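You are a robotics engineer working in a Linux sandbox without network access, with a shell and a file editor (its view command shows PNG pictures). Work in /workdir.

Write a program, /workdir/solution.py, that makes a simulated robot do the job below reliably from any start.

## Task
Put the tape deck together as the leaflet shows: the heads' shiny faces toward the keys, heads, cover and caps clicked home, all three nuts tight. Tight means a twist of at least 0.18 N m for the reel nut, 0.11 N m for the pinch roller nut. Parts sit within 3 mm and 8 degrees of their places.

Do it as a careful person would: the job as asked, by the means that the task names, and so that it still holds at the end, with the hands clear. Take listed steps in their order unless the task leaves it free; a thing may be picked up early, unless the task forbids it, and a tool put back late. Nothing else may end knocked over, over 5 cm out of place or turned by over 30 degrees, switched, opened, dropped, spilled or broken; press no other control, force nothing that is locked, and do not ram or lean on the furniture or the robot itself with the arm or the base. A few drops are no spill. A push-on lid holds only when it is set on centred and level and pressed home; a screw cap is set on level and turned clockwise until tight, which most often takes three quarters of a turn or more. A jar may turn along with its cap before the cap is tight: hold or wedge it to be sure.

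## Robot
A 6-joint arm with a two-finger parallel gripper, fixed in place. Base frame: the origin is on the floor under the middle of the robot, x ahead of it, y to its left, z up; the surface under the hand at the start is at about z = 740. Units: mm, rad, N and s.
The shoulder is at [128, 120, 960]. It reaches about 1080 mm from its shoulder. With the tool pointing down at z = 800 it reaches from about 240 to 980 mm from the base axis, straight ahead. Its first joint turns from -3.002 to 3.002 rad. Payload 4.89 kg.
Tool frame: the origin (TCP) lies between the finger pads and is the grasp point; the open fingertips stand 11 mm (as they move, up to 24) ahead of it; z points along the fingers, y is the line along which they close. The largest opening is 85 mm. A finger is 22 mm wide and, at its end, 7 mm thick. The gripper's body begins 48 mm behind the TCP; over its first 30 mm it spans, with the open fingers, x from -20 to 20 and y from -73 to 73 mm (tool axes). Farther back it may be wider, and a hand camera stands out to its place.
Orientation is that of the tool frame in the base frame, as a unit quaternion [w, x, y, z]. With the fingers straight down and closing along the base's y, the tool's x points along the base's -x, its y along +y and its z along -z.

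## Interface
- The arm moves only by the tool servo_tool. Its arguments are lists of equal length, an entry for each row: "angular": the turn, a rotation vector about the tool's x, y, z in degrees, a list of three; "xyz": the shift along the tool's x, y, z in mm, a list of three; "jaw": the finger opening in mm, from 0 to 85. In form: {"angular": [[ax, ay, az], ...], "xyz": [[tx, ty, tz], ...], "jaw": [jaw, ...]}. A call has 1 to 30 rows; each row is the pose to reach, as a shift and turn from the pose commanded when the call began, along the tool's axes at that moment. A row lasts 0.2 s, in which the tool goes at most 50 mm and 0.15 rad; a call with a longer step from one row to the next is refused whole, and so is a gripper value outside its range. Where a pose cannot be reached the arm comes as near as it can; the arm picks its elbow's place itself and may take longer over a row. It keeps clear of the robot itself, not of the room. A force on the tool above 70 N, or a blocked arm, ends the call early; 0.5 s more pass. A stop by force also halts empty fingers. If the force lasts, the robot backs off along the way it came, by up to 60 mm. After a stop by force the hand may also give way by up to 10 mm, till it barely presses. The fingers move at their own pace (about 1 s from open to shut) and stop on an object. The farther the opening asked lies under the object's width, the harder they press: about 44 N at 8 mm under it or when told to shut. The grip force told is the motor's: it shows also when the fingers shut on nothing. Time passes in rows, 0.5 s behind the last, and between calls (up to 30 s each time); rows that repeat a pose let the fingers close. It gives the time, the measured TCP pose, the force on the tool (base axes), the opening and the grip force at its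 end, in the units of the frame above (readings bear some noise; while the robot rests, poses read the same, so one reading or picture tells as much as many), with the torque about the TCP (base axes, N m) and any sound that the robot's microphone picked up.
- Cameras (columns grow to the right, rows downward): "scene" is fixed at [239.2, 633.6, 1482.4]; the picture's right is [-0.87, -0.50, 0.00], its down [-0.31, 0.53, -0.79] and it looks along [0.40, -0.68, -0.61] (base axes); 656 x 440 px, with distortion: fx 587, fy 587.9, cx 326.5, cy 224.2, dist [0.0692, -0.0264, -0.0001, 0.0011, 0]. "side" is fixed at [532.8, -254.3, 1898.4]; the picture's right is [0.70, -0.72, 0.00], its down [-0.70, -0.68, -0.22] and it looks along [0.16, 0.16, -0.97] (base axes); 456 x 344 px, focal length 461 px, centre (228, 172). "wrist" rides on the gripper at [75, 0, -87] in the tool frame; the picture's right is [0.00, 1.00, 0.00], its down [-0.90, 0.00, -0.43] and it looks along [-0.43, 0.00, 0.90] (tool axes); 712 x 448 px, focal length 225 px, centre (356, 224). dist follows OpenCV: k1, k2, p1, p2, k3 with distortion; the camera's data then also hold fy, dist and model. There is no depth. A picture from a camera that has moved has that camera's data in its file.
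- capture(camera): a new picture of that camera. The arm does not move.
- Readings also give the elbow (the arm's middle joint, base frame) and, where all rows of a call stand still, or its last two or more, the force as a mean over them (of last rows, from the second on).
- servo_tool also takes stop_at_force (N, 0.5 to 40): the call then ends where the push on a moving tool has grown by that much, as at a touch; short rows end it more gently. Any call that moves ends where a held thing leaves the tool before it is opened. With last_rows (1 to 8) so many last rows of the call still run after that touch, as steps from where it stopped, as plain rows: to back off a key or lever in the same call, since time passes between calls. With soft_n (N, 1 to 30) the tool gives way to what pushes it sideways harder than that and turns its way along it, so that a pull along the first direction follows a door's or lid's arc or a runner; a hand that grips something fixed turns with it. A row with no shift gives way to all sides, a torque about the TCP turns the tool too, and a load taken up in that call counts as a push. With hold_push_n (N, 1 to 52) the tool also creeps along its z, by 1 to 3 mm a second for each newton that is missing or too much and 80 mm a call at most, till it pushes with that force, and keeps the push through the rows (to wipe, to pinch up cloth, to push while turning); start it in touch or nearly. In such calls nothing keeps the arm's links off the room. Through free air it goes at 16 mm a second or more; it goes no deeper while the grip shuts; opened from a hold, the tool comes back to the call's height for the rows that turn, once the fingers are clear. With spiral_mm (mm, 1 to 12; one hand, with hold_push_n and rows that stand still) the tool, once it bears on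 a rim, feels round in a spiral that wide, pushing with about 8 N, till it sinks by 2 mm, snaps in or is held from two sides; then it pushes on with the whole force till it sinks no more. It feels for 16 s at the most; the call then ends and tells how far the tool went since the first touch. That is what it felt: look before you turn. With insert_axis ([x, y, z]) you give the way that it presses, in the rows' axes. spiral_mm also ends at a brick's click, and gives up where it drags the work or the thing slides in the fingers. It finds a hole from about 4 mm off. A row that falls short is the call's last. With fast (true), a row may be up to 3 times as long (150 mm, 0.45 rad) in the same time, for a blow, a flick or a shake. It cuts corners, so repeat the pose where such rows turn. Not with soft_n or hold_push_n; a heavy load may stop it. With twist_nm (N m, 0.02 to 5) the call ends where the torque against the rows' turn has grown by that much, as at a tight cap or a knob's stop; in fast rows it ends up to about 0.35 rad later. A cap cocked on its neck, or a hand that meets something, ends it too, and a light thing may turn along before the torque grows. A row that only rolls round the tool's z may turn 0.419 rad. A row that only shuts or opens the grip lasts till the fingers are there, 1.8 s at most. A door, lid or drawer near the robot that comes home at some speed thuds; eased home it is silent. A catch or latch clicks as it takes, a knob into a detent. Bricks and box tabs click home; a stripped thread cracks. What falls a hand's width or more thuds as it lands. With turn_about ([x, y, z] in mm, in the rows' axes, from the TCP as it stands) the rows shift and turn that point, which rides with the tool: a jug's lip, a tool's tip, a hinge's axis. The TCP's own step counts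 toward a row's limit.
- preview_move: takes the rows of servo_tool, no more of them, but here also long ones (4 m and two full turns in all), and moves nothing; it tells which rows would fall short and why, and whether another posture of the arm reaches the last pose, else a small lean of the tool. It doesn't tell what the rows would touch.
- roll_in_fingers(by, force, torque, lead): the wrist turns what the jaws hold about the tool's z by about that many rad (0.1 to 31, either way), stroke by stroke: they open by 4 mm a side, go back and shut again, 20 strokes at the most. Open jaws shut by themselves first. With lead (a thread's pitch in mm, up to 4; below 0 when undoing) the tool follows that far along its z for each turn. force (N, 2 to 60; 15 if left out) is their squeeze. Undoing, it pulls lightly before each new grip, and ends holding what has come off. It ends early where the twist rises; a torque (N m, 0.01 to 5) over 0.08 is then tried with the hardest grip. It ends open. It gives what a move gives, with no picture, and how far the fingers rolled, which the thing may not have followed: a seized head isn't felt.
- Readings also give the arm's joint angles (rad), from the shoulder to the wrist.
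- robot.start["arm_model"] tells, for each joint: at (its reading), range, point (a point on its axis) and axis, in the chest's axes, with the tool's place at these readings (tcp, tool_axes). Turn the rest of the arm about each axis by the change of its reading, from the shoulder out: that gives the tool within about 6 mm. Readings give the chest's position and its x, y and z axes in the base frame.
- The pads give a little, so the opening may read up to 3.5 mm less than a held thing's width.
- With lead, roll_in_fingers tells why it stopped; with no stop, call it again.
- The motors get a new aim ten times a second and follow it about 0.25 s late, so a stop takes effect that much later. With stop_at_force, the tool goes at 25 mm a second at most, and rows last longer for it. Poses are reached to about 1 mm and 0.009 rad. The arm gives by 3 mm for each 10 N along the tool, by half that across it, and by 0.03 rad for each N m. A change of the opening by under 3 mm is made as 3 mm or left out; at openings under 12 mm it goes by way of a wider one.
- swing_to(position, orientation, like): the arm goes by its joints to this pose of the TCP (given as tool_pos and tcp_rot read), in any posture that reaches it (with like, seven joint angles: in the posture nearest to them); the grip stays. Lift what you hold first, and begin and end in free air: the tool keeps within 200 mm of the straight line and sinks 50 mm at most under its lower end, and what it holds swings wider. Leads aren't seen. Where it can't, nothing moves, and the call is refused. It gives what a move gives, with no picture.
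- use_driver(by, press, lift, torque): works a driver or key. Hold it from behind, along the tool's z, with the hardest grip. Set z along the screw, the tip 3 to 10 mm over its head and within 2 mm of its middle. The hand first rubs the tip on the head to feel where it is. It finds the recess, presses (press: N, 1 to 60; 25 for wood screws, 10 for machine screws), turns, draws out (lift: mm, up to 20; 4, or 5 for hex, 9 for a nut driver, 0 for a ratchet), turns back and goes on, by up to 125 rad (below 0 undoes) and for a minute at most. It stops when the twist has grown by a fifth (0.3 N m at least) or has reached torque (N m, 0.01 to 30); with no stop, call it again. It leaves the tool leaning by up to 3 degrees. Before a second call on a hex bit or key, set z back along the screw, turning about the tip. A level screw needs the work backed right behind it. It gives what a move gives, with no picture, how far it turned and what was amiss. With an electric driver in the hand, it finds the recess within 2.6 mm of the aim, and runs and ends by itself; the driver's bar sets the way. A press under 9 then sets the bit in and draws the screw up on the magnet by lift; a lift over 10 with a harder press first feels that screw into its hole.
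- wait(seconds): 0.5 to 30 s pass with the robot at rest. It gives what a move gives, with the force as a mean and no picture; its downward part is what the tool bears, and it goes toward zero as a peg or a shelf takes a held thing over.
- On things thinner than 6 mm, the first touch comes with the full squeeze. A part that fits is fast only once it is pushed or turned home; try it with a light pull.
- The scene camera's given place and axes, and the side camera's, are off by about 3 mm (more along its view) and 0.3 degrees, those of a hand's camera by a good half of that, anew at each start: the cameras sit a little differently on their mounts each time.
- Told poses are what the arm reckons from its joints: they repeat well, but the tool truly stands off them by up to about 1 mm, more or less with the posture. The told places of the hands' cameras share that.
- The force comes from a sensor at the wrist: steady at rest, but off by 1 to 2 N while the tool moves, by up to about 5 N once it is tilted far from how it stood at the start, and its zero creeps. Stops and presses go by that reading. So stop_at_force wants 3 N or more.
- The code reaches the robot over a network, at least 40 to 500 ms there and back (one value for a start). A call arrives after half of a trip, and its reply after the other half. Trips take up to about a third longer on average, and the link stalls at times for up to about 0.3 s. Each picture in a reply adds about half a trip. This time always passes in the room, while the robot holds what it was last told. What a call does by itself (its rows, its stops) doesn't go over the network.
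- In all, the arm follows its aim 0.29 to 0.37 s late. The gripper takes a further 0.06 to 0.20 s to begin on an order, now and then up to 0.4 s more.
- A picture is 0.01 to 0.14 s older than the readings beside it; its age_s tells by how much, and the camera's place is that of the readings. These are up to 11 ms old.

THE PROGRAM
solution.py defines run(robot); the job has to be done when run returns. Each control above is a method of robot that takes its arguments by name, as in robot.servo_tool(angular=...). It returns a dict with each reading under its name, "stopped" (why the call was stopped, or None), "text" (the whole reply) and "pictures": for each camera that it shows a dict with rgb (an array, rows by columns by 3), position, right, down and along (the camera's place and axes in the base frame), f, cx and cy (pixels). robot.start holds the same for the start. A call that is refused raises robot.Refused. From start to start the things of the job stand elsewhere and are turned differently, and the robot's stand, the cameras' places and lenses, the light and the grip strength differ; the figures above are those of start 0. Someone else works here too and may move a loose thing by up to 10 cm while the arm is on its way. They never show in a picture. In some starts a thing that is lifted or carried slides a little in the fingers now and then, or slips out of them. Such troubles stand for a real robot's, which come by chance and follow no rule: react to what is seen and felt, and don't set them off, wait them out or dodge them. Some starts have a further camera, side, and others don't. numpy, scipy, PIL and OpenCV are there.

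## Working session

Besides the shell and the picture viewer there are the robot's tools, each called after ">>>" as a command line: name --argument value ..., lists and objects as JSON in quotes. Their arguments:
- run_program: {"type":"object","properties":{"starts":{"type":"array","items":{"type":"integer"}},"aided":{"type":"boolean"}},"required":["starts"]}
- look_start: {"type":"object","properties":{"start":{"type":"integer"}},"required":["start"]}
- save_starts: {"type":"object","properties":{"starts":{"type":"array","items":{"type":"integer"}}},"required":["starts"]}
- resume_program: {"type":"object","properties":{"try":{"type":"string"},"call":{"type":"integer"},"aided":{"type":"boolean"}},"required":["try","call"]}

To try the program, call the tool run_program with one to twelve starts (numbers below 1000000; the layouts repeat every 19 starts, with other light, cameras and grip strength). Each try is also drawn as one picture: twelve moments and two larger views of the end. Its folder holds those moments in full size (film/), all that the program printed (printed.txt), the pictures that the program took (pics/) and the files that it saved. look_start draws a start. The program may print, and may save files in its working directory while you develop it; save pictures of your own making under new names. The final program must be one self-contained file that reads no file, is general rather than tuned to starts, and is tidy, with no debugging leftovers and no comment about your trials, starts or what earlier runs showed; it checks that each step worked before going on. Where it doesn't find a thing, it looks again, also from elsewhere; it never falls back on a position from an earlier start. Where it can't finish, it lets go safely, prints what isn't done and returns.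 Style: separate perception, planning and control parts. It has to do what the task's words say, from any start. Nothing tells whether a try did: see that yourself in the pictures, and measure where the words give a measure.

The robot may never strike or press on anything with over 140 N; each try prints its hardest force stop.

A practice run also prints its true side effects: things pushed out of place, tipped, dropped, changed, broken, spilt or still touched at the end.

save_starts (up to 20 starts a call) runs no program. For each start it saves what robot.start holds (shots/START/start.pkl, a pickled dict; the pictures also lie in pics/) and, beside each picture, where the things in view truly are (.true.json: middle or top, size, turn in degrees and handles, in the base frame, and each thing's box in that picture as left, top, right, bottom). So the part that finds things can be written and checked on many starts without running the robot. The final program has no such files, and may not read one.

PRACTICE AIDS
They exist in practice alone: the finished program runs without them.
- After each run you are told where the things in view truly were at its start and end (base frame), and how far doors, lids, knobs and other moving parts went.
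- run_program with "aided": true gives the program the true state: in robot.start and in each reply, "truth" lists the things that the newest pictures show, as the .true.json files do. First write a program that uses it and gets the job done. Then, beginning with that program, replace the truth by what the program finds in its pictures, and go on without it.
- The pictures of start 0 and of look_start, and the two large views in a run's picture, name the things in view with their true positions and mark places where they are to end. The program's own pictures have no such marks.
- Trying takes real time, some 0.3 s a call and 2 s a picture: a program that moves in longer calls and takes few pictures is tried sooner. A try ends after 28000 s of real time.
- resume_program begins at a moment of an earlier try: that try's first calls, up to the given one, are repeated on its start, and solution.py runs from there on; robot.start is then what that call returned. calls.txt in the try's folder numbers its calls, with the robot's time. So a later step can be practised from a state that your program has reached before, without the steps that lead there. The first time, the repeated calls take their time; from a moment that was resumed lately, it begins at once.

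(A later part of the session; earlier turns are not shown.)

```bash
cd /workdir; cat src/e3_fitter.py src/e1_arm.py src/c4_bench.py; cat dev/dbg.py; cat dev/lg.sh
```

```text
class Mishap(Exception):
    """The part is not where it was meant to be; `near` is where to look for it."""

    def __init__(self, what, near=None):
        super().__init__(what)
        self.near = near


CLICK_FORCE = 36.0
THREAD_PITCH, MOST_TURNS = 1.0, 9


class Fitter:
    """Takes parts, sets them down and makes them fast."""

    def __init__(self, arm, scout):
        self.arm, self.scout, self.bench = arm, scout, scout.bench
        self.part = None   # the part in the fingers
        self.hold, self.width = None, 0.0

    def check_grip(self):
        if not self.width - 4 < self.arm.gap < self.width + 2.5:
            kind, near = self.part.kind, moved(self.arm.tool, inverse(self.hold)[:3, 3])
            self.part = None
            raise Mishap(f"the {kind.name} left the fingers", near)

    def take(self, part, move):
        arm, tool = self.arm, move.start.frame @ move.hold
        ready = tool @ shift(z=-APPROACH)
        if not arm.travel(self.bench.space(), ready, widest_opening(move.start.space, tool, move.width)):
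            self.bench.failed_grips.append(tool)
            raise Mishap(f"the way to the {part.kind.name} was blocked")
        if not self.scout.is_still_there(part):
            raise Mishap(f"the {part.kind.name} has moved")
        arm.follow([tool], step=5, stop_at_force=8)
        if np.linalg.norm(arm.tool[:3, 3] - tool[:3, 3]) < 2.5:
            opening = arm.opening
            arm.set_fingers(0)
            if move.width - 4 < arm.gap < move.width + 2.5:
                slide = (inverse(tool) @ arm.tool)[:3, 3] * [1, 0, 1]
                self.part, self.hold, self.width = part, move.hold @ pose(slide), move.width
                self.bench.forget(part)
                arm.follow([raised(arm.tool, 25)], step=12)
                self.check_grip()
                return
            if arm.gap < 4:
                self.bench.empty_places.append(part.position)
            arm.set_fingers(max(opening, arm.gap + SNUG))
        arm.follow([ready], step=12)
        self.bench.failed_grips.append(tool)
        raise Mishap(f"the fingers did not get hold of the {part.kind.name}")

    def carry(self, frame):
        """Bring the held part to a pose."""
        load = moved(inverse(self.hold), self.part.kind.points)
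        arrived = self.arm.carry(self.bench.space(), frame @ self.hold, load)
        self.check_grip()
        if not arrived:
            raise Mishap(f"the {self.part.kind.name} could not be carried there")

    def hover(self, frame, height):
        """Stop above a pose, and make up for any slide of the part in the fingers."""
        self.carry(raised(frame, height))
        before, self.hold = self.hold, self.scout.held(self.part, self.hold)
        if self.hold is not before:
            if working_gap(self.bench.space(), raised(frame @ self.hold, 2), self.width) < -2:
                raise Mishap(f"the {self.part.kind.name} slid too far in the fingers")
            self.arm.follow([raised(frame @ self.hold, height)], step=10)
            self.check_grip()

    def height_over(self, frame):
        return (self.arm.tool @ inverse(self.hold))[2, 3] - frame[2, 3]

    def lower(self, frame, force=4):
        """Go down till the part touches or is a little below the pose; tells how far above it is left."""
        self.arm.follow([raised(frame @ self.hold, -1.5)], step=1.8, stop_at_force=force)
        self.check_grip()
        return self.height_over(frame)

    def let_go(self):
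        self.arm.set_fingers(self.width + SNUG)
        self.part = None
        self.arm.follow([self.arm.tool @ shift(z=-APPROACH)], step=12)

    def set_down(self, frame, slack=9.0):
        """Lay the held part on free ground, which it may meet up to `slack` early, and see how it has come to lie."""
        part = Part(self.part.kind, frame)
        self.hover(frame, HOVER)
        if self.lower(frame) > slack:
            self.arm.follow([raised(self.arm.tool, 25)], step=12)
            self.bench.clutter.append(Spot(frame[:3, 3] + offsets_around(part.kind.radius + 15, 4)))
            raise Mishap(f"something lies where the {part.kind.name} was to be set down")
        self.let_go()
        self.bench.loose.append(part)
        self.scout.look_again(part)

    def put_aside(self):
        """Get rid of the held part at any free place."""
        frame = plan_resting(self.bench, self.part, self.hold, self.width, self.arm.tool)
        if frame is None:
            raise Mishap(f"there is no free place for the {self.part.kind.name}")
        self.set_down(frame, HOVER)

    def lay_down(self):
        """Lower the held part onto whatever is under it and let go; tells where that was."""
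        self.arm.follow([raised(self.arm.tool, TABLE_HEIGHT - self.arm.tool[2, 3])], step=4, stop_at_force=4)
        place = (self.arm.tool @ inverse(self.hold))[:3, 3]
        self.let_go()
        return place

    def insert(self, seat, frame):
        """Bring the held part onto its post or into its holes, feeling for them if it meets their rim."""
        for spiral in (2.5, 4):
            self.hover(frame, seat.travel + 9)
            height = self.lower(frame)
            if height > (seat.travel - 2.5 if seat.twist else 2.5 if seat.clicks else 1):
                self.arm.push(9, spiral_mm=spiral)
                self.check_grip()
                height = self.height_over(frame)
            if height < seat.travel - 2.5:
                return
            self.arm.follow([raised(self.arm.tool, 12)], step=6)
        raise Mishap(f"the {seat.name} would not go on")

    def fit(self, seat, frame):
        """Put the held part on its seat and make it fast; tells whether it clicked or came tight."""
        self.arm.sounds.clear()
        self.insert(seat, frame)
        self.bench.mounted[seat], rise = Part(seat.kind, frame), self.height_over(frame)
        if seat.clicks and not self.heard_click():
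            self.arm.push(CLICK_FORCE if lean_of(self.arm.tool) < 25 else 15)
        self.let_go()
        return self.tighten(seat, rise) if seat.twist else not seat.clicks or self.heard_click()

    def heard_click(self):
        return any(word in sound for sound in self.arm.sounds for word in ("snap", "click"))

    def press(self, seat):
        """Press a part home from above with shut fingers; tells whether it has clicked."""
        arm, space = self.arm, self.bench.space()
        top = moved(self.bench.site.deck @ seat.frame, [0, 0, seat.kind.rough.corners[:, 2].max() + finger_length(0)])
        tools = [placed(tool_down(heading(self.bench.site.deck[:3, 0]) + yaw), top) for yaw in (90, -90, 0, 180)]
        tool = min(filter(reachable, tools), key=lambda tool: abs(roll_of(tool)) // 150)
        if arm.travel(space, raised(tool, seat.travel + 10), 0):
            arm.follow([raised(tool, -2)], step=1.8, stop_at_force=5)
            arm.push(CLICK_FORCE)
            arm.follow([raised(arm.tool, 30)], step=12)
            arm.set_fingers(50)
        return self.heard_click()

    def tighten(self, seat, rise):
        """Run down a nut that stands `rise` above its seat; tells whether the twist rose to what is wanted."""
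        arm, space = self.arm, self.bench.space(self.bench.mounted[seat])
        start, stroke = plan_strokes(space, seat.kind, self.bench.site.deck @ seat.frame)
        opening, is_tight = seat.kind.pinches[0].width + 10, False
        if not arm.travel(self.bench.space(), raised(start, rise + 25), opening):
            return False
        if arm.follow([raised(start, rise)], step=5, stop_at_force=8):
            for turned in np.arange(0, MOST_TURNS, stroke / 360):
                arm.follow([raised(start, max(0, rise - turned * THREAD_PITCH))])
                is_tight = arm.roll(stroke, seat.twist, THREAD_PITCH)
                if arm.stopped:
                    break
        arm.follow([raised(arm.tool, APPROACH)], step=12)
        return is_tight


# =====================================================================================
# Control
# =====================================================================================

MOST_ROWS = 30


class Arm:
    """The robot's calls, in terms of tool poses in the base frame."""

    def __init__(self, robot):
        self.robot = robot
        self.mount = np.eye(4)
        self.sounds = []
        self.note(robot.start)
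        self.opening = float(np.clip(self.gap, 0, WIDEST))

    def note(self, reply):
        w, x, y, z = reply["tcp_rot"]
        self.tool = pose(reply["tool_pos"], Rotation.from_quat([x, y, z, w]).as_matrix())
        self.gap, self.stopped = reply["finger_gap"], reply.get("stopped")
        self.force = np.array(reply.get("mean force", reply["contact_force"]))
        self.reply = reply
        if reply.get("heard"):
            self.sounds.append(str(reply["heard"]))

    def send(self, poses, **options):
        steps = [inverse(self.tool) @ tool for tool in poses]
        self.note(self.robot.servo_tool(
            angular=[np.degrees(twist_between(np.eye(4), step)).tolist() for step in steps],
            xyz=[step[:3, 3].tolist() for step in steps], jaw=[self.opening] * len(steps), **options))

    def follow(self, corners, step=45.0, **options):
        """Go through the corner poses; tells whether the last one was reached."""
        rows, last = [], self.tool
        for corner in corners:
            if not np.allclose(corner, last, atol=1e-3):
                rows += ([last] if rows else []) + stretch(last, corner, step)
                last = corner
        rows = rows or [last]
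        for first in range(0, len(rows), MOST_ROWS):
            self.send(rows[first:first + MOST_ROWS], **options)
            if self.stopped:
                return False
        return np.linalg.norm(self.tool[:3, 3] - last[:3, 3]) < 4

    def travel(self, space, tool, opening):
        """Go to a pose by a clear way, with empty fingers at a new opening; tells whether it was reached."""
        if abs(opening - self.opening) > 1:
            openings, start = np.linspace(self.gap, opening, 4), self.tool
            while min(space.hand_gap(start, width) for width in openings) < 5 and start[2, 3] < self.tool[2, 3] + 100:
                start = raised(start, 10)
            if start is not self.tool:
                self.follow([start])
            self.set_fingers(opening)
        corners = space.route(self.tool, tool, self.gap)
        return corners is not None and self.follow(corners)

    def carry(self, space, tool, load):
        """The same with a load, which stays low for as long as it can."""
        for first in (space.low_way(self.tool, tool, self.gap, load), []):
            corners = space.route(first[-1] if first else self.tool, tool, self.gap, load)
            if corners is not None:
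                return self.follow(first + corners, step=32)
        return False

    def set_fingers(self, opening):
        self.opening = float(np.clip(opening, 0, WIDEST))
        self.send([self.tool])

    def push(self, force, **options):
        """Bear straight down with a force, whichever way the hand leans."""
        self.send([self.tool] * 8, hold_push_n=force, insert_axis=(-self.tool[2, :3]).tolist(), **options)

    def roll(self, degrees, torque, lead):
        """Grip, turn and let go; tells whether the torque was reached."""
        self.note(self.robot.roll_in_fingers(by=math.radians(degrees), force=20, torque=torque, lead=lead))
        return "torque asked" in (self.stopped or "")

    def look(self):
        data = self.robot.capture(camera="wrist")["pictures"]["wrist"]
        hand = hand_shape(round(float(np.clip(self.gap, 0, WIDEST))))
        return Picture(data, self.mount, [solid.at(self.tool) for solid in hand.solids])


class Bench:
    """What is known to lie where."""

    def __init__(self, site):
        self.site = site
        self.loose = []     # parts that are still to be mounted
        self.mounted = {}   # for each seat, the part on it
        self.clutter = []   # spots that hold something else, or have not been looked at closely
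        self.failed_grips = []   # tool poses at which taking a part went wrong
        self.empty_places = []   # where the fingers shut on nothing

    def parts(self, *without):
        return [part for part in (*self.loose, *self.mounted.values()) if part not in without]

    def space(self, *without):
        things = self.parts(*without) + self.clutter
        return Space(self.site.solids + [solid for thing in things for solid in thing.solids], TABLE_HEIGHT)

    def of_kind(self, kind):
        return [part for part in self.loose if part.kind is kind]

    def wanted(self, kind):
        """How many parts of a kind are still to be mounted."""
        return kind.count - sum(seat.kind is kind for seat in self.mounted)

    def missing(self):
        return [kind for kind in KINDS if len(self.of_kind(kind)) < self.wanted(kind)]

    def add(self, part):
        """Take in a sighting, unless better ones already fill its place or make up the number."""
        rivals = [other for other in self.loose if overlap(part, other) or overlap(other, part)]
        is_mirage = sum(np.linalg.norm(place - part.position) < 8 for place in self.empty_places) > 2
        if is_mirage or any(rival.score > part.score for rival in rivals):
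            return
        self.loose = [other for other in self.loose if other not in rivals] + [part]
        for surplus in sorted(self.of_kind(part.kind), key=lambda other: -other.score)[self.wanted(part.kind):]:
            self.loose.remove(surplus)

    def forget(self, part):
        self.loose = [other for other in self.loose if other is not part]


# ---- dev instrumentation
import pickle, time, resource
np.set_printoptions(suppress=True, precision=1, linewidth=200)
_LOG=open('log.txt','w'); _PICS=[]; _N=[0]
def _log(*a):
    print(_N[0], *a, file=_LOG, flush=True)
def _wrap(cls,name,fn):
    orig=getattr(cls,name) if isinstance(cls,type) else cls[name]
    def w(*a,**k):
        r=orig(*a,**k); fn(r,*a,**k); return r
    if isinstance(cls,type): setattr(cls,name,w)
    else: cls[name]=w
def _pp(p): return 'None' if p is None else f'{p.kind.name} {p.position} up{np.round(p.frame[2,:3]*10)} s{p.score:.0f} e{p.edges:.2f} c{p.colour:.2f}{" leans" if p.leans else ""}'
_J=[None]; _INH=[]
def _note(r,arm,rep):
    if rep.get('heard') or rep.get('stopped'): _log('  t',rep['time_s'],arm.tool[:3,3],'F',arm.force,'gap',arm.gap,rep.get('heard') or '',(rep.get('stopped') or '').replace('stopped in row','r').split(';')[0][:70],rep.get('the tool went since the first touch',''),rep.get('fingers rolled',''))
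_wrap(Arm,'note',_note)
_wrap(Arm,'carry',lambda r,a,sp,tool,*x,**k:r or _log('  carry failed',a.tool[:3,3],tool[:3,3],a.stopped))
_wrap(Arm,'roll',lambda r,arm,*a:arm.stopped and _log('  roll',r,arm.tool[:3,3],arm.reply.get('fingers rolled'),arm.reply.get('strokes'),arm.reply['time_s']))
_wrap(Arm,'push',lambda r,arm,f,**k:_log('  push',f,k,'at',(arm.tool@inverse(_J[0].fitter.hold))[:3,3]-_J[0]._end[:3,3] if _J[0].fitter.part else arm.tool[:3,3]))
_wrap(Bench,'add',lambda r,b,p:_log('add',_pp(p),p in b.loose))
def _plan(r,b,p,seat=None):
    if r: _J[0]._end=r.end.frame
    _log('PLAN',_pp(p),'->',None if r is None else f'{r.end.seat.name if r.end.seat else r.end.frame[:3,3]} up{r.end.frame[2,:3].round()} lean {lean_of(r.start.frame@r.hold):.0f}>{lean_of(r.end.frame@r.hold):.0f} tip{moved(r.hold,[0,0,finger_length(r.width)])} cost {r.cost:.1f} cpu {time.process_time():.0f}')
    pickle.dump((b.site.deck,b.site.white,_J[0].arm.mount,[(q.kind.name,q.frame,q.score,q.edges,q.colour,q.leans) for q in b.loose],[s.name for s in b.mounted],[c.cells for c in b.clutter]),open(f'state{_N[0]}.pkl','wb'))
_wrap(globals(),'plan_move',_plan)
def _inf(r,pic,site,kind,tool,exp):
    d=r.position-exp[:3,3]; _INH.append((len(_PICS),kind.name,exp)); pickle.dump(_INH,open('inhand.pkl','wb')); a=np.degrees(inverse(tool)[:3,:3]@exp[:3,:3]@twist_between(exp,r.frame))
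    _log('  inhand',d,round(a[1]),f'e{r.edges:.2f} c{r.colour:.2f}','pic',len(_PICS),_tr(kind,r))
_wrap(globals(),'in_fingers',_inf)
_wrap(globals(),'deck_in_view',lambda r,p,s:_log('  deck',r[:2,3]-s.deck[:2,3]))
def _tr(kind,r):
    t=[t for t in (_PICS[-1][2] or []) if t.get('name')==kind.name and 'centre' in t]
    if not t: return ''
    c=moved(r.frame,[0,0,-4 if 'head' in kind.name else 0]); t=min(t,key=lambda t:np.linalg.norm(c-t['centre']))
    return f'err{c-t["centre"]} tilt{t["tilt"]}'
_wrap(globals(),'on_seat',lambda r,pics,site,seat:_log('  on_seat',len(pics),(inverse(site.deck@seat.frame)@r.frame)[:3,3],f'e{r.edges:.2f} c{r.colour:.2f}','pic',len(_PICS),_tr(seat.kind,r)))
_wrap(Scout,'is_still_there',lambda r,s,p:_log('  there',r,_LAST[0] and _pp(_LAST[0]),'pic',len(_PICS),_tr(p.kind,p)))
_LAST=[None]
_wrap(globals(),'refitted',lambda r,*a,**k:_LAST.__setitem__(0,r))
_wrap(Fitter,'lower',lambda r,f,fr,**k:_log('  lower',(f.arm.tool@inverse(f.hold))[:3,3]-fr[:3,3]))
_wrap(Fitter,"press",lambda r,f,s:_log("  pressed",f.arm.sounds))
_wrap(Fitter,'take',lambda r,f,*a:_log('  took gap',f.arm.gap))
_wrap(Scout,'calibrate',lambda r,s,p:_log('calib',round(r,2),s.site.deck[:3,3],s.arm.mount[:3,3],len(p)))
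_wrap(Scout,'examine',lambda r,s,sp,*a:_log('examined',len(sp),'missing',[k.name for k in s.bench.missing()],'clutter',[(c.middle.round().tolist(),round(c.radius)) for c in s.bench.clutter]))
_wrap(Arm,'travel',lambda r,a,sp,tool,*x,**k:r or _log('  travel failed',a.tool[:3,3],tool[:3,3],a.stopped))
_print=print
def print(*a,**k):
    if 'file' in k: return _print(*a,**k)
    _log('##',*a)
    if not str(a[0]).startswith('Mounted'): _print(*a)
_run=run; _init=Job.__init__
def _i(self,robot): _J[0]=self; _init(self,robot); _HOOK(self)
Job.__init__=_i
def _HOOK(job): pass
def run(robot):
    class R:
        def __getattr__(s,n):
            v=getattr(robot,n)
            if n not in ('capture','servo_tool','roll_in_fingers','wait'): return v
            def f(**k):
                r=v(**k); _N[0]+=1
                if n=='capture' and _J[0] and hasattr(_J[0],'arm'): _PICS.append((_J[0].arm.tool,_J[0].arm.gap,r.get('truth'),_N[0]))
                return r
            return f
    try: _run(R())
    finally:
        pickle.dump(_PICS,open('pics.pkl','wb'))
        _log('cpu',time.process_time(),'MB',resource.getrusage(resource.RUSAGE_SELF).ru_maxrss//1024,'sim',_J[0].arm.reply['time_s'])
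# lg.sh dir [from] [count]
awk -v a=${2:-0} '/examined/&&!f{f=1} f&&$1>=a' /workdir/runs/$1/log.txt | head -${3:-400} | sed 's/  */ /g; s/\[ /[/g; s/the force on the tool changed by as much as was asked/touch/; s/it sank and bears again, or is held from two sides/sank/' | cut -c1-${W:-190}
```

>>> run_program --starts '[29,31,33,35]' --aided true

```text
start 29: the program ran to its end; ended at 569 s after 244 calls; force stops 0; side effects: none; picture: runs/019_start29/film.png
truly, at the start (base frame, mm): reel platter middle [667.0, 202.0, 754.0], turned -90.0 degrees; supply reel middle [763.0, 302.0, 755.0], turned -90.0 degrees; guide roller middle [574.0, 426.0, 747.0], turned 121.0 degrees; reel platter middle [667.0, -242.0, 754.0], turned -90.0 degrees; take-up reel middle [763.0, -342.0, 755.0], turned -90.0 degrees; guide roller middle [439.0, -304.0, 747.0], turned 152.0 degrees; capstan sleeve middle [443.0, 148.0, 750.0], turned 54.0 degrees; pinch roller middle [519.0, -413.0, 755.0], turned -85.0 degrees; reel nut middle [653.0, 325.0, 757.0], turned -90.0 degrees; roller cap middle [595.0, 290.0, 755.0], turned -90.0 degrees; reel nut middle [653.0, -365.0, 757.0], turned -90.0 degrees; roller cap middle [424.0, -139.0, 746.0], turned -27.0 degrees; erase head middle [555.0, 162.0, 757.0], turned -30.0 degrees; record head middle [448.0, 198.0, 748.0], turned -102.0 degrees; playback head middle [478.0, 294.0, 748.0], turned 26.0 degrees; head cover middle [474.0, -57.0, 757.0], turned 87.0 degrees
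truly, at the end (base frame, mm): reel platter middle [667.0, 202.0, 754.0], turned -90.0 degrees; supply reel middle [763.0, 302.0, 755.0], turned -90.0 degrees; guide roller middle [512.0, 503.0, 747.0], turned 122.0 degrees; reel platter middle [667.0, -242.0, 754.0], turned -90.0 degrees; take-up reel middle [763.0, -342.0, 755.0], turned -90.0 degrees; guide roller middle [439.0, -304.0, 747.0], turned 152.0 degrees; capstan sleeve middle [443.0, 148.0, 750.0], turned 54.0 degrees; pinch roller middle [519.0, -413.0, 755.0], turned -85.0 degrees; reel nut middle [653.0, 325.0, 757.0], turned -90.0 degrees; roller cap middle [595.0, 290.0, 755.0], turned -90.0 degrees; reel nut middle [653.0, -365.0, 757.0], turned -90.0 degrees; roller cap middle [424.0, -139.0, 746.0], turned -27.0 degrees; erase head middle [582.0, 27.0, 822.0], turned -90.0 degrees; record head middle [582.0, 0.0, 822.0], turned -90.0 degrees; playback head middle [582.0, -28.0, 822.0], turned -90.0 degrees; head cover middle [474.0, -57.0, 757.0], turned 87.0 degrees
Stopped: the head cover cannot be taken where it lies
Not done: head cover, capstan sleeve, pinch roller, pinch roller nut, left guide roller, right guide roller, left roller cap, right roller cap, left reel platter, right reel platter, supply reel, take-up reel, left reel nut, right reel nut

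start 31: the program ran to its end; ended at 2086 s after 651 calls; force stops 0; side effects: none; picture: runs/019_start31/film.png
truly, at the start (base frame, mm): reel platter middle [717.0, 202.0, 754.0], turned -90.0 degrees; supply reel middle [813.0, 302.0, 755.0], turned -90.0 degrees; guide roller middle [639.0, 439.0, 747.0], turned -39.0 degrees; reel platter middle [717.0, -242.0, 754.0], turned -90.0 degrees; take-up reel middle [892.0, -334.0, 754.0], turned 91.0 degrees; guide roller middle [536.0, -309.0, 752.0], turned 165.0 degrees; capstan sleeve middle [550.0, 325.0, 759.0], turned 101.0 degrees; pinch roller middle [505.0, -63.0, 746.0], turned -67.0 degrees; reel nut middle [703.0, 325.0, 757.0], turned -90.0 degrees; roller cap middle [457.0, 136.0, 746.0], turned -168.0 degrees; reel nut middle [443.0, -369.0, 748.0], turned -160.0 degrees; roller cap middle [597.0, -210.0, 755.0], turned 84.0 degrees; erase head middle [529.0, 296.0, 748.0], turned -169.0 degrees; record head middle [621.0, 300.0, 757.0], turned -90.0 degrees; playback head middle [589.0, 163.0, 757.0], turned 26.0 degrees; head cover middle [585.0, -310.0, 767.0], turned -90.0 degrees
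truly, at the end (base frame, mm): reel platter middle [737.0, 52.0, 815.0], turned 132.0 degrees; supply reel middle [737.0, 52.0, 826.0], turned 90.0 degrees; guide roller middle [635.0, 106.0, 817.0], turned 63.0 degrees; reel platter middle [737.0, -92.0, 815.0], turned 50.0 degrees; take-up reel middle [737.0, -93.0, 826.0], turned 90.0 degrees; guide roller middle [635.0, -146.0, 817.0], turned 36.0 degrees; capstan sleeve middle [639.0, -86.0, 820.0], turned 160.0 degrees; pinch roller middle [613.0, -94.0, 816.0], turned 164.0 degrees; reel nut middle [737.0, 52.0, 840.0], turned 163.0 degrees; roller cap middle [635.0, 106.0, 831.0], turned 61.0 degrees; reel nut middle [737.0, -92.0, 840.0], turned 101.0 degrees; roller cap middle [635.0, -146.0, 831.0], turned -102.0 degrees; erase head middle [632.0, 27.0, 823.0], turned -90.0 degrees; record head middle [632.0, 0.0, 823.0], turned -90.0 degrees; playback head middle [632.0, -29.0, 822.0], turned -90.0 degrees; head cover middle [632.0, 0.0, 826.0], turned -90.0 degrees
Again: the fingers did not get hold of the roller cap
The tape deck is together.

start 33: the program ran to its end; ended at 1826 s after 624 calls; force stops 0; side effects: none; picture: runs/019_start33/film.png
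truly, at the start (base frame, mm): reel platter middle [767.0, 152.0, 754.0], turned -90.0 degrees; supply reel middle [863.0, 252.0, 755.0], turned -90.0 degrees; guide roller middle [495.0, 305.0, 747.0], turned 72.0 degrees; reel platter middle [767.0, -292.0, 754.0], turned -90.0 degrees; take-up reel middle [863.0, -392.0, 755.0], turned -90.0 degrees; guide roller middle [657.0, -337.0, 756.0], turned -53.0 degrees; capstan sleeve middle [587.0, 190.0, 750.0], turned 61.0 degrees; pinch roller middle [628.0, -276.0, 755.0], turned -65.0 degrees; reel nut middle [753.0, 275.0, 757.0], turned -90.0 degrees; roller cap middle [511.0, 113.0, 746.0], turned -162.0 degrees; reel nut middle [649.0, -458.0, 757.0], turned 156.0 degrees; roller cap middle [588.0, -386.0, 750.0], turned 7.0 degrees; erase head middle [556.0, 169.0, 748.0], turned -154.0 degrees; record head middle [550.0, 205.0, 748.0], turned 180.0 degrees; playback head middle [537.0, 239.0, 748.0], turned -156.0 degrees; head cover middle [557.0, -199.0, 755.0], turned -107.0 degrees
truly, at the end (base frame, mm): reel platter middle [787.0, 1.0, 815.0], turned 101.0 degrees; supply reel middle [788.0, 1.0, 826.0], turned -90.0 degrees; guide roller middle [685.0, 55.0, 817.0], turned -79.0 degrees; reel platter middle [787.0, -142.0, 815.0], turned 86.0 degrees; take-up reel middle [787.0, -143.0, 826.0], turned 90.0 degrees; guide roller middle [685.0, -197.0, 817.0], turned 34.0 degrees; capstan sleeve middle [689.0, -137.0, 820.0], turned 138.0 degrees; pinch roller middle [664.0, -145.0, 816.0], turned -111.0 degrees; reel nut middle [787.0, 1.0, 840.0], turned 133.0 degrees; roller cap middle [685.0, 55.0, 831.0], turned 76.0 degrees; reel nut middle [787.0, -143.0, 840.0], turned -21.0 degrees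; roller cap middle [686.0, -197.0, 830.0], turned -121.0 degrees; erase head middle [682.0, -23.0, 822.0], turned -90.0 degrees; record head middle [682.0, -51.0, 823.0], turned -90.0 degrees; playback head middle [682.0, -79.0, 822.0], turned -90.0 degrees; head cover middle [682.0, -51.0, 826.0], turned 90.0 degrees
Again: the record head has moved
The tape deck is together.

start 35: the program ran to its end; ended at 1785 s after 669 calls; force stops 0; side effects: none; picture: runs/019_start35/film.png
truly, at the start (base frame, mm): reel platter middle [717.0, 202.0, 754.0], turned -90.0 degrees; supply reel middle [894.0, 302.0, 754.0], turned -7.0 degrees; guide roller middle [539.0, 431.0, 747.0], turned -112.0 degrees; reel platter middle [492.0, -45.0, 745.0], turned -162.0 degrees; take-up reel middle [813.0, -342.0, 755.0], turned -90.0 degrees; guide roller middle [592.0, -213.0, 756.0], turned -162.0 degrees; capstan sleeve middle [596.0, 166.0, 759.0], turned 5.0 degrees; pinch roller middle [539.0, -413.0, 753.0], turned 38.0 degrees; reel nut middle [703.0, 325.0, 757.0], turned -90.0 degrees; roller cap middle [432.0, 123.0, 746.0], turned 119.0 degrees; reel nut middle [403.0, -252.0, 748.0], turned 6.0 degrees; roller cap middle [645.0, -330.0, 755.0], turned -90.0 degrees; erase head middle [511.0, 118.0, 748.0], turned -95.0 degrees; record head middle [521.0, 292.0, 748.0], turned -61.0 degrees; playback head middle [618.0, 309.0, 757.0], turned 169.0 degrees; head cover middle [518.0, -349.0, 762.0], turned 177.0 degrees
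truly, at the end (base frame, mm): reel platter middle [737.0, 52.0, 815.0], turned 57.0 degrees; supply reel middle [737.0, 52.0, 826.0], turned 85.0 degrees; guide roller middle [635.0, -146.0, 817.0], turned 117.0 degrees; reel platter middle [737.0, -92.0, 815.0], turned 99.0 degrees; take-up reel middle [738.0, -92.0, 826.0], turned -91.0 degrees; guide roller middle [635.0, 106.0, 817.0], turned 16.0 degrees; capstan sleeve middle [639.0, -86.0, 820.0], turned -26.0 degrees; pinch roller middle [614.0, -94.0, 816.0], turned 63.0 degrees; reel nut middle [737.0, 52.0, 840.0], turned 163.0 degrees; roller cap middle [635.0, 106.0, 831.0], turned -2.0 degrees; reel nut middle [737.0, -92.0, 840.0], turned -103.0 degrees; roller cap middle [635.0, -146.0, 831.0], turned 164.0 degrees; erase head middle [632.0, 28.0, 822.0], turned -90.0 degrees; record head middle [632.0, 0.0, 822.0], turned -90.0 degrees; playback head middle [632.0, -28.0, 822.0], turned -90.0 degrees; head cover middle [632.0, 0.0, 826.0], turned -90.0 degrees
Again: the guide roller left the fingers
The tape deck is together.
```

```bash
cd /workdir; cat src/b1_models.py src/b2_parts.py; W=220 sh dev/lg.sh 019_start29 140 200
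```

```text
# =====================================================================================
# Models of the things
# =====================================================================================

BLACK, GREY, SHINY, RED, BLUE, BRASS = range(1, 7)

# The deck's frame lies on the mat under the deck's middle: x to the right as seen from the
# keys, y away from the keys.
TABLE_HEIGHT, MAT_HEIGHT = 740.0, 749.0
TABLE = box((-680, 680), (-394, 420), (-9.1, -9))
WORK_AREA = box((-660, 640), (-386, 350), (-9.1, -9))
MAT = box((-400, 400), (-140, 200), (-9, 0))
MAT_LINES = [*(box((x - 2, x + 2), (-138, 198), (0, 0.1)) for x in (-396, 396)),
             *(box((-398, 398), (y - 2, y + 2), (0, 0.1)) for y in (-136, 196))]
STRIPS = [box((-370, -210), (-112, -88), (0, 10)), box((228, 352), (-112, -88), (0, 10))]
CASE = box((-155, 155), (-125, 125), (0, 58.8))
TOP_PANELS = [box((-146, 146), (-89, 116), (58.8, 59)), box((-146, 92), (-116, -91), (58.8, 59))]
HEAD_PLATE = box((-82, 42), (-72, -34), (58.8, 69))
KEYS = [box((-135.7 + 25 * i, -113.7 + 25 * i), (-112.3, -94.4), (58.8, 64.2)) for i in range(5)]
LEAFLET = box((-260, 260), (0, 60), (-20, 320)).at(shift(0, 218, -9) @ turn(X, -29))
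LEAFLET_STAND = box((-240, 240), (300, 440), (-9, 110))
COLLAR_TOP = 62.0
HEAD_ROW = -53.0


@dataclass(frozen=True)
class Post:
    x: float
    y: float
    collar: float
    radius: float
    top: float

    @property
    def solids(self):
        return [cylinder(self.collar, (58.8, COLLAR_TOP), self.x, self.y),
                cylinder(self.radius, (COLLAR_TOP, self.top), self.x, self.y)]


SPINDLES = [Post(side * 72, 52, 12, 4, 97) for side in (-1, 1)]
GUIDE_POSTS = [Post(side * 126, -50, 6, 3, 84) for side in (-1, 1)]
CAPSTAN = Post(66, -46, 6, 3, 83.5)
PINCH_POST = Post(74, -72, 7, 3, 86)
POSTS = SPINDLES + GUIDE_POSTS + [CAPSTAN, PINCH_POST]
FITTINGS = KEYS + [solid for post in POSTS for solid in post.solids]


def deck_shape(step):
    shape = Shape([HEAD_PLATE] + [post.solids[0] for post in POSTS], step,
                  hidden=[CASE, *KEYS] + [post.solids[1] for post in POSTS])
    shape.rectangle((-147, 147), (-90, 117), 59).rectangle((95, 135), (-112.5, -94), 59)
    for key in KEYS:
        shape.rectangle(*[key.frame[i, 3] + key.half[i] * np.array([-1, 1]) for i in (0, 1)], 64.2)
    for x in (-48, -20, 8):
        shape.rectangle((x - 7, x + 7), (-71, -66), 69)
        shape.circle(1.7, 69, x - 4.5, HEAD_ROW).circle(1.7, 69, x + 4.5, HEAD_ROW)
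    return shape.circle(2.7, 69, -73, HEAD_ROW).circle(2.7, 69, 33, HEAD_ROW)


DECK, ROUGH_DECK = deck_shape(2.5), deck_shape(10.0)

HAND_CAMERA = np.array([75.0, 0, -87])
WIDEST = 85.0


def finger_length(opening):
    """How far the fingertips stand ahead of the tool's origin."""
    return float(np.interp(opening, [0, 14, 28, 41, 54, 70, 85], [23.8, 24.4, 23.7, 22.3, 20.2, 16.5, 11.1]))


@lru_cache(None)
def hand_shape(opening):
    """The gripper in the tool's frame."""
    tip, inner = finger_length(opening), opening / 2
    links = max(62, inner + 32)
    solids = [box((-20, 20), (-links, links), (-98, tip - 64)), cylinder(40, (-170, -88)),
              box((-54, -30), (-18, 18), (-122, -78))]
    for side in (-1, 1):
        for width, across, along in ((11, (0, 7.3), (-38, 0)), (11.5, (6, 13.5), (-34, -8)),
                                     (14, (3, 22), (-42, -28)), (20, (0, 32), (-66, -42))):
            solids.append(box((-width, width), side * (inner + np.array(across)), tip + np.array(along)))
    return Shape(solids, 4.0)


CAMERA_HOUSING = box((-15, 15), (-16, 16), (-26, 3)).at(pose(HAND_CAMERA) @ turn(Y, -25.5))


@dataclass(eq=False)
class Pinch:
    """A place to take a part: the fingers close `across` it, on a line of contact that runs `along`."""
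    width: float
    length: float
    across: np.ndarray = field(default_factory=Y.copy)
    along: np.ndarray = field(default_factory=Z.copy)
    middle: tuple = (0, 0, 0)
    cost: float = 0.0


@dataclass(eq=False)
class Kind:
    """A kind of part. Its frame lies in the middle of its body, z up as it sits on the deck."""
    name: str
    colour: int
    draw: object        # makes its Shape for a given spacing of the samples
    pinches: list
    rests: list         # the directions that can point up when it lies on level ground
    stands: list        # those of them in which it can be set down safely
    period: float = 0   # the turn about its z after which it looks the same; 0 if it is round
    count: int = 1
    twins: tuple = ()   # turns that leave it looking much the same
    telltale: Shape = None      # the small feature that tells those apart
    holder: np.ndarray = None   # where it may be kept on the mat, in the deck's frame

    @cached_property
    def radius(self):
        return float(np.linalg.norm(self.draw(10.0).corners, axis=1).max())

    @cached_property
    def shape(self):
        return self.draw(1.5 if self.radius < 35 else 2.5)

    @cached_property
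    def rough(self):
        return self.draw(3.5 if self.radius < 22 else 7.0)

    @cached_property
    def smallest_footprint(self):
        sizes = np.sort(np.ptp(self.rough.corners, axis=0))
        return 0.75 * (sizes[1] * sizes[2] if len(self.rests) == 1 else sizes[0] * sizes[1])

    @cached_property
    def points(self):
        """Points on its edges and corners, for contact with other things."""
        return np.r_[self.rough.edges[:, :3], self.rough.corners]


def roller(name, colour, diameter, height, bore, hub=None, count=1):
    def draw(step):
        solids = [cylinder(diameter / 2 - 0.3, (-height / 2, height / 2), colour=colour)]
        core = cylinder(hub or bore, (-height / 2 - 0.1, height / 2 + 0.1), colour=BRASS if hub else None)
        shape = Shape(solids, step, hidden=[core])
        for side in (-1, 1):
            for radius in {bore, hub or bore}:
                shape.circle(radius, side * (height / 2 + 0.1), normal=side * Z)
        return shape

    rests = [Z, X] if diameter < 3 * height else [Z]
    return Kind(name, colour, draw, [Pinch(diameter, height)], rests, [Z], count=count)


def nut(name, colour, diameter, height, bore, count=1):
    """A knurled nut with a narrow boss underneath."""
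    top, shoulder = height / 2 - 0.3, 3.5 - height / 2

    def draw(step):
        solids = [cylinder(diameter / 2 - 0.15, (shoulder, top), colour=colour),
                  cylinder(bore + 3.5, (-height / 2, shoulder), colour=colour)]
        return Shape(solids, step).circle(bore, top).circle(bore, -height / 2, normal=-Z)

    return Kind(name, colour, draw, [Pinch(diameter, height - 3.5, middle=(0, 0, 1.75))], [Z, X, -Z], [Z, X],
                count=count, twins=(turn(X, 180),))


def draw_cap(step):
    shape = Shape([cylinder(8.8, (-6, 4), colour=BLACK)], step, hidden=[cylinder(7, (4, 6), colour=BLACK)])
    return shape.circle(7, 6).circle(3.2, -6, normal=-Z)


def head(name, colour):
    pins = [cylinder(1.5, (-17, -9), x, colour=BRASS) for x in (-4.5, 4.5)]

    def draw(step):
        face = cylinder((7.9, 6), (-8.9, 8.9), 0, -3, colour=SHINY)
        shape = Shape([box((-8, 8), (-3, 9), (-9, 9), colour), face, *pins], step)
        for side in (-1, 1):
            shape.line((side * 8, -3, -9), (side * 8, -3, 9), side * X)
            shape.line((-8, -3, side * 9), (8, -3, side * 9), side * Z)
            shape.line((side * 2.8, -9, -4.1), (side * 2.8, -9, 4.1), -Y)
            shape.line((-2.8, -9, side * 4.1), (2.8, -9, side * 4.1), -Y)
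        return shape

    twins = tuple(pose(rotation=matrix) for matrix in Rotation.create_group("O").as_matrix())
    pinches = [Pinch(18, 18), Pinch(16, 18, X, Z, (0, 3, 0)), Pinch(26, 12, Z, X, (0, 0, -4), 2.0)]
    return Kind(name, colour, draw, pinches, [X, -X, Y, -Y, -Z, Z], [X, -X, -Y, -Z], period=360, twins=twins,
                telltale=Shape(pins, 1.5, hidden=[box((-8, 8), (-8, 9), (-9, 9))]))


def draw_cover(step):
    solids = [box((-47, 47), (-16, 16), (0.5, 12.5), BLACK)]
    for side in (-1, 1):
        solids += [box((side * 47, side * 59), (-16, 16), (-12.5, 12.5), BLACK),
                   cylinder(2.5, (-20.5, -12.5), side * 53, colour=BLACK)]
    stripe = box((-50.5, 50.5), (-4, 4), (12.5, 12.7), SHINY)
    return Shape(solids, step, hidden=[stripe]).rectangle((-50.5, 50.5), (-4, 4), 12.7)


def reel(name, colour):
    def draw(step):
        rim = [box((54, 63), (-10.5, 10.5), (-6, 6), colour).at(turn(Z, angle)) for angle in range(0, 360, 20)]
        shape = Shape([], step, hidden=[cylinder(26.8, (-6, 6), colour=colour),
                                        box((-16, 16), (-54, 54), (-5.9, 5.9), colour), *rim])
        for side in (-1, 1):
            z = side * 6.1
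            shape.circle(63.3, z, normal=side * Z).circle(4.3, z, normal=side * Z)
            for middle in (0, 180):
                shape.circle(54, z, normal=side * Z, arc=(middle - 72, middle + 72))
                shape.circle(27, z, normal=side * Z, arc=(middle - 53, middle + 53))
            for x in (-16, 16):
                shape.line((x, 22, z), (x, 51, z), side * Z).line((x, -22, z), (x, -51, z), side * Z)
        return shape

    pinches = [Pinch(54, 12, across=turn(Z, angle)[:3, 0]) for angle in (0, -18, 18)]
    return Kind(name, colour, draw, pinches, [Z], [Z], period=180)


ERASE_HEAD, RECORD_HEAD = head("erase head", GREY), head("record head", RED)
PLAYBACK_HEAD = head("playback head", BLUE)
COVER = Kind("head cover", BLACK, draw_cover,
             [Pinch(32, 12, Y, Z, (x, 0, 6.5), abs(x) / 66) for x in (0, -22, 22, -44, 44)]
             + [Pinch(12, 14, Z, Y, (x, y, 6.5), 0.4) for x in (-24, 24) for y in (-9, 9)],
             rests=[Z, turn(X, -29)[:3, 2], X, Y, -Z], stands=[X, Y, -Z], period=180,
             twins=tuple(turn(X, angle) for angle in (90, 180, 270)), holder=shift(290, -100, 22.8))
SLEEVE = roller("capstan sleeve", BRASS, 14, 20, 3.1)
PINCH_ROLLER = roller("pinch roller", RED, 28, 13, 3.5, hub=6.5)
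PINCH_NUT = nut("pinch roller nut", SHINY, 21, 13.5, 3.15)
GUIDE_ROLLER = roller("guide roller", SHINY, 24, 14, 3.6, count=2)
CAP = Kind("roller cap", BLACK, draw_cap, [Pinch(18, 10, middle=(0, 0, -1))], [Z, X, -Z], [Z, X],
           count=2, twins=(turn(X, 180),),
           telltale=Shape([], 1.5, hidden=[cylinder(8.8, (-6, 4))]).circle(3.2, -6, normal=-Z))
PLATTER = roller("reel platter", BLACK, 54, 10, 4.4, count=2)
SUPPLY_REEL, TAKE_UP_REEL = reel("supply reel", BLUE), reel("take-up reel", GREY)
REEL_NUT = nut("reel nut", BLACK, 28, 17, 4.2, count=2)
KINDS = [ERASE_HEAD, RECORD_HEAD, PLAYBACK_HEAD, COVER, SLEEVE, PINCH_ROLLER, PINCH_NUT, GUIDE_ROLLER,
         CAP, PLATTER, SUPPLY_REEL, TAKE_UP_REEL, REEL_NUT]


@dataclass(eq=False)
class Seat:
    """Where a part belongs, in the deck's frame, and how it is made fast."""
    kind: Kind
    frame: np.ndarray
    travel: float        # how far it slides on its post or into its holes
    clicks: bool = False
    twist: float = 0.0   # N m, for a nut

    @property
    def name(self):
        side = "" if self.kind.count == 1 else "left " if self.frame[0, 3] < 0 else "right "
        return side + self.kind.name


def on_post(kind, post, rise=0.0, **fastening):
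    """The seat of a part that lies `rise` above the collar of a post."""
    bottom = COLLAR_TOP + rise
    return Seat(kind, shift(post.x, post.y, bottom - kind.rough.corners[:, 2].min()), post.top - bottom, **fastening)


# The leaflet's steps. The nuts get a good deal more than the least twist asked for.
STEPS = [
    [Seat(kind, shift(x, HEAD_ROW, 78), 8, clicks=True)
     for kind, x in ((ERASE_HEAD, -48), (RECORD_HEAD, -20), (PLAYBACK_HEAD, 8))],
    [Seat(COVER, shift(-20, HEAD_ROW, 81.5), 8, clicks=True)],
    [on_post(SLEEVE, CAPSTAN), on_post(PINCH_ROLLER, PINCH_POST)],
    [on_post(PINCH_NUT, PINCH_POST, 13, twist=0.16)],
    [on_post(GUIDE_ROLLER, post) for post in GUIDE_POSTS],
    [on_post(CAP, post, 14, clicks=True) for post in GUIDE_POSTS],
    [on_post(PLATTER, post) for post in SPINDLES],
    [on_post(kind, post, 10) for kind, post in zip((SUPPLY_REEL, TAKE_UP_REEL), SPINDLES)],
    [on_post(REEL_NUT, post, 22, twist=0.26) for post in SPINDLES],
]
143 examined 19 missing [] clutter [([639.0, -583.0, 746.0], 115)]
143 PLAN erase head [551.6 157.7 757. ] up[10. 0. 0.] s155 e0.50 c0.53 -> [364. 358.7 748. ] up[1. 0. 0.] lean 35>35 tip[0.8 0. -0.6] cost 22.8 cpu 126
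147 there True erase head [550.3 156. 757. ] up[10. 0. 0.] s142 e0.44 c-0.29 pic 71 err[-0.9 -1.2 0. ] tilt90
150 took gap 18.0
153 inhand [-0.1 -0.5 1.5] 1 e0.52 c-0.37 pic 72 err[-1.2 -0.2 0.6] tilt91
153 deck [0. 0.]
155 t 346.5 [378.7 359.5 768. ] F [-0.2 -1.1 1.6] gap 18.0 r 14: touch 
155 lower [-0.7 0.2 0.9]
164 add erase head [364.1 358.5 748. ] up[10. 0. 0.] s154 e0.41 c0.40 True
164 PLAN erase head [364.1 358.5 748. ] up[10. 0. 0.] s154 e0.41 c0.40 -> erase head up[0. -0. 1.] lean 50>40 tip[2.9 0. -1.2] cost 10.3 cpu 129
167 there True erase head [364.3 358. 748. ] up[10. 0. 0.] s154 e0.55 c0.66 pic 76 err[-0.9 -0.5 0. ] tilt90
170 took gap 18.0
172 inhand [-0.9 0. -0.6] 0 e0.53 c0.07 pic 77 err[-1.1 0.4 1.3] tilt0
172 deck [0.3 0.3]
174 t 382.0 [582.5 7.9 852.3] F [-1.5 -0.6 -0.7] gap 18.0 r 8: touch 
174 lower [0.4 0.1 7.5]
175 t 395.4 [583.9 5.6 846.4] F [-1.4 -1.7 5.8] gap 18.0 r 8: sank [1.5, -2.2, -5.7] 
175 push 9 {'spiral_mm': 2.5} at [1.1 -1.5 2.4]
176 t 397.9 [583.3 6.6 842.5] F [-6.3 -1. 11.4] gap 18.0 snap 
176 push 15 {} at [0.4 -0.3 -1.3]
179 on_seat 1 [0. 0.2 0.4] e0.51 c0.06 pic 78 err[-0.8 -0.3 1.4] tilt4
179 ## Mounted: erase head
179 PLAN record head [444.1 198.2 748. ] up[10. -0. 0.] s155 e0.47 c0.67 -> record head up[0. -0. 1.] lean 50>40 tip[2.9 0. -1.2] cost 10.2 cpu 131
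182 there True record head [444.3 198.3 748. ] up[10. -0. 0.] s201 e0.69 c0.70 pic 79 err[-0.4 -1.7 0. ] tilt90
185 took gap 18.0
187 inhand [-0.5 0.1 0. ] 0 e0.37 c-0.02 pic 80 err[-0.3 -0.1 0.2] tilt0
187 deck [0.4 0.1]
189 t 427.1 [582.2 -19.8 851.6] F [-0.9 -1. -0.4] gap 18.0 r 8: touch 
189 lower [0.3 0.4 8. ]
190 push 9 {'spiral_mm': 2.5} at [0.9 -0.9 2.4]
191 push 15 {} at [1.1 -0.9 0.3]
194 on_seat 1 [0. 0.3 1.5] e0.45 c0.21 pic 81 err[-0.7 -0.3 0.5] tilt7
201 on_seat 3 [1.4 0.5 2.4] e0.57 c0.25 pic 84 err[-0.6 -1.3 1.5] tilt7
204 t 469.4 [580.6 -1.3 861.9] F [0.3 -0.1 0.6] gap 0.0 r 11: touch 
205 t 472.0 [580.3 0.7 858.5] F [-6.7 6.3 28.6] gap 0.0 snap 
205 push 36.0 {} at [580.3 0.7 858.5]
207 pressed ['snap']
208 on_seat 1 [0.2 0.1 0.3] e0.52 c0.41 pic 85 err[-1. -0.5 1.3] tilt0
208 ## Mounted: record head
208 PLAN playback head [477.6 288.4 748.7] up[10. -0. 0.] s186 e0.61 c0.62 leans -> [444. 278.7 748. ] up[1. 0. 0.] lean 1>0 tip[-4. 3. -4.] cost 17.8 cpu 137
211 there True playback head [477.5 288.5 748.7] up[10. -0. 0.] s226 e0.61 c0.78 pic 86 err[-1. -1.6 0.7] tilt90
214 took gap 25.9
216 inhand [-0.8 -0.2 3.1] 0 e0.46 c-0.53 pic 87 err[-0.9 0.4 3.4] tilt90
216 deck [0. 0.]
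218 t 500.3 [448.9 282.3 768.6] F [0.3 0. 0. ] gap 25.9 r 13: touch 
218 lower [-0.1 0. 3.8]
227 add playback head [444. 277. 748.] up[10. 0. -0.] s178 e0.55 c0.50 True
227 PLAN playback head [444. 277. 748.] up[10. 0. -0.] s178 e0.55 c0.50 -> playback head up[0. -0. 1.] lean 50>40 tip[2.9 0. -1.2] cost 10.3 cpu 140
231 there True playback head [444.3 277.3 748. ] up[10. 0. -0.] s168 e0.62 c0.56 pic 91 err[-1. -0.9 0. ] tilt90
234 took gap 18.0
236 inhand [-0.6 0.1 -0.8] 0 e0.37 c0.04 pic 92 err[-0.4 -0.2 -0.1] tilt0
236 deck [0.4 0. ]
238 t 542.8 [582.4 -48.4 852.8] F [-0.3 -0.9 -1. ] gap 18.0 r 9: touch 
238 lower [0.4 0.3 7.2]
239 t 554.7 [584.2 -46.6 847.3] F [-1.2 -1.6 5.3] gap 18.0 r 8: sank [1.8, 1.8, -5.2] 
239 push 9 {'spiral_mm': 2.5} at [1.3 2.4 2.1]
240 t 557.3 [583.9 -47.4 843.1] F [-5.5 -0.6 10.8] gap 18.0 snap 
240 push 15 {} at [1. 1.8 -1.9]
243 on_seat 1 [-0. 0.3 0.2] e0.33 c0.13 pic 93 err[-0.7 -1.3 1.2] tilt1
243 ## Mounted: playback head
243 PLAN head cover [472.9 -57.9 760.9] up[-0. 0. 10.] s634 e0.63 c0.46 leans -> None
243 ## Stopped: the head cover cannot be taken where it lies
244 ## Not done: head cover, capstan sleeve, pinch roller, pinch roller nut, left guide roller, right guide roller, left roller cap, right roller cap, left reel platter, right reel platter, supply reel, take-up reel, lef
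244 cpu 146.821076562 MB 502 sim 569.1
```

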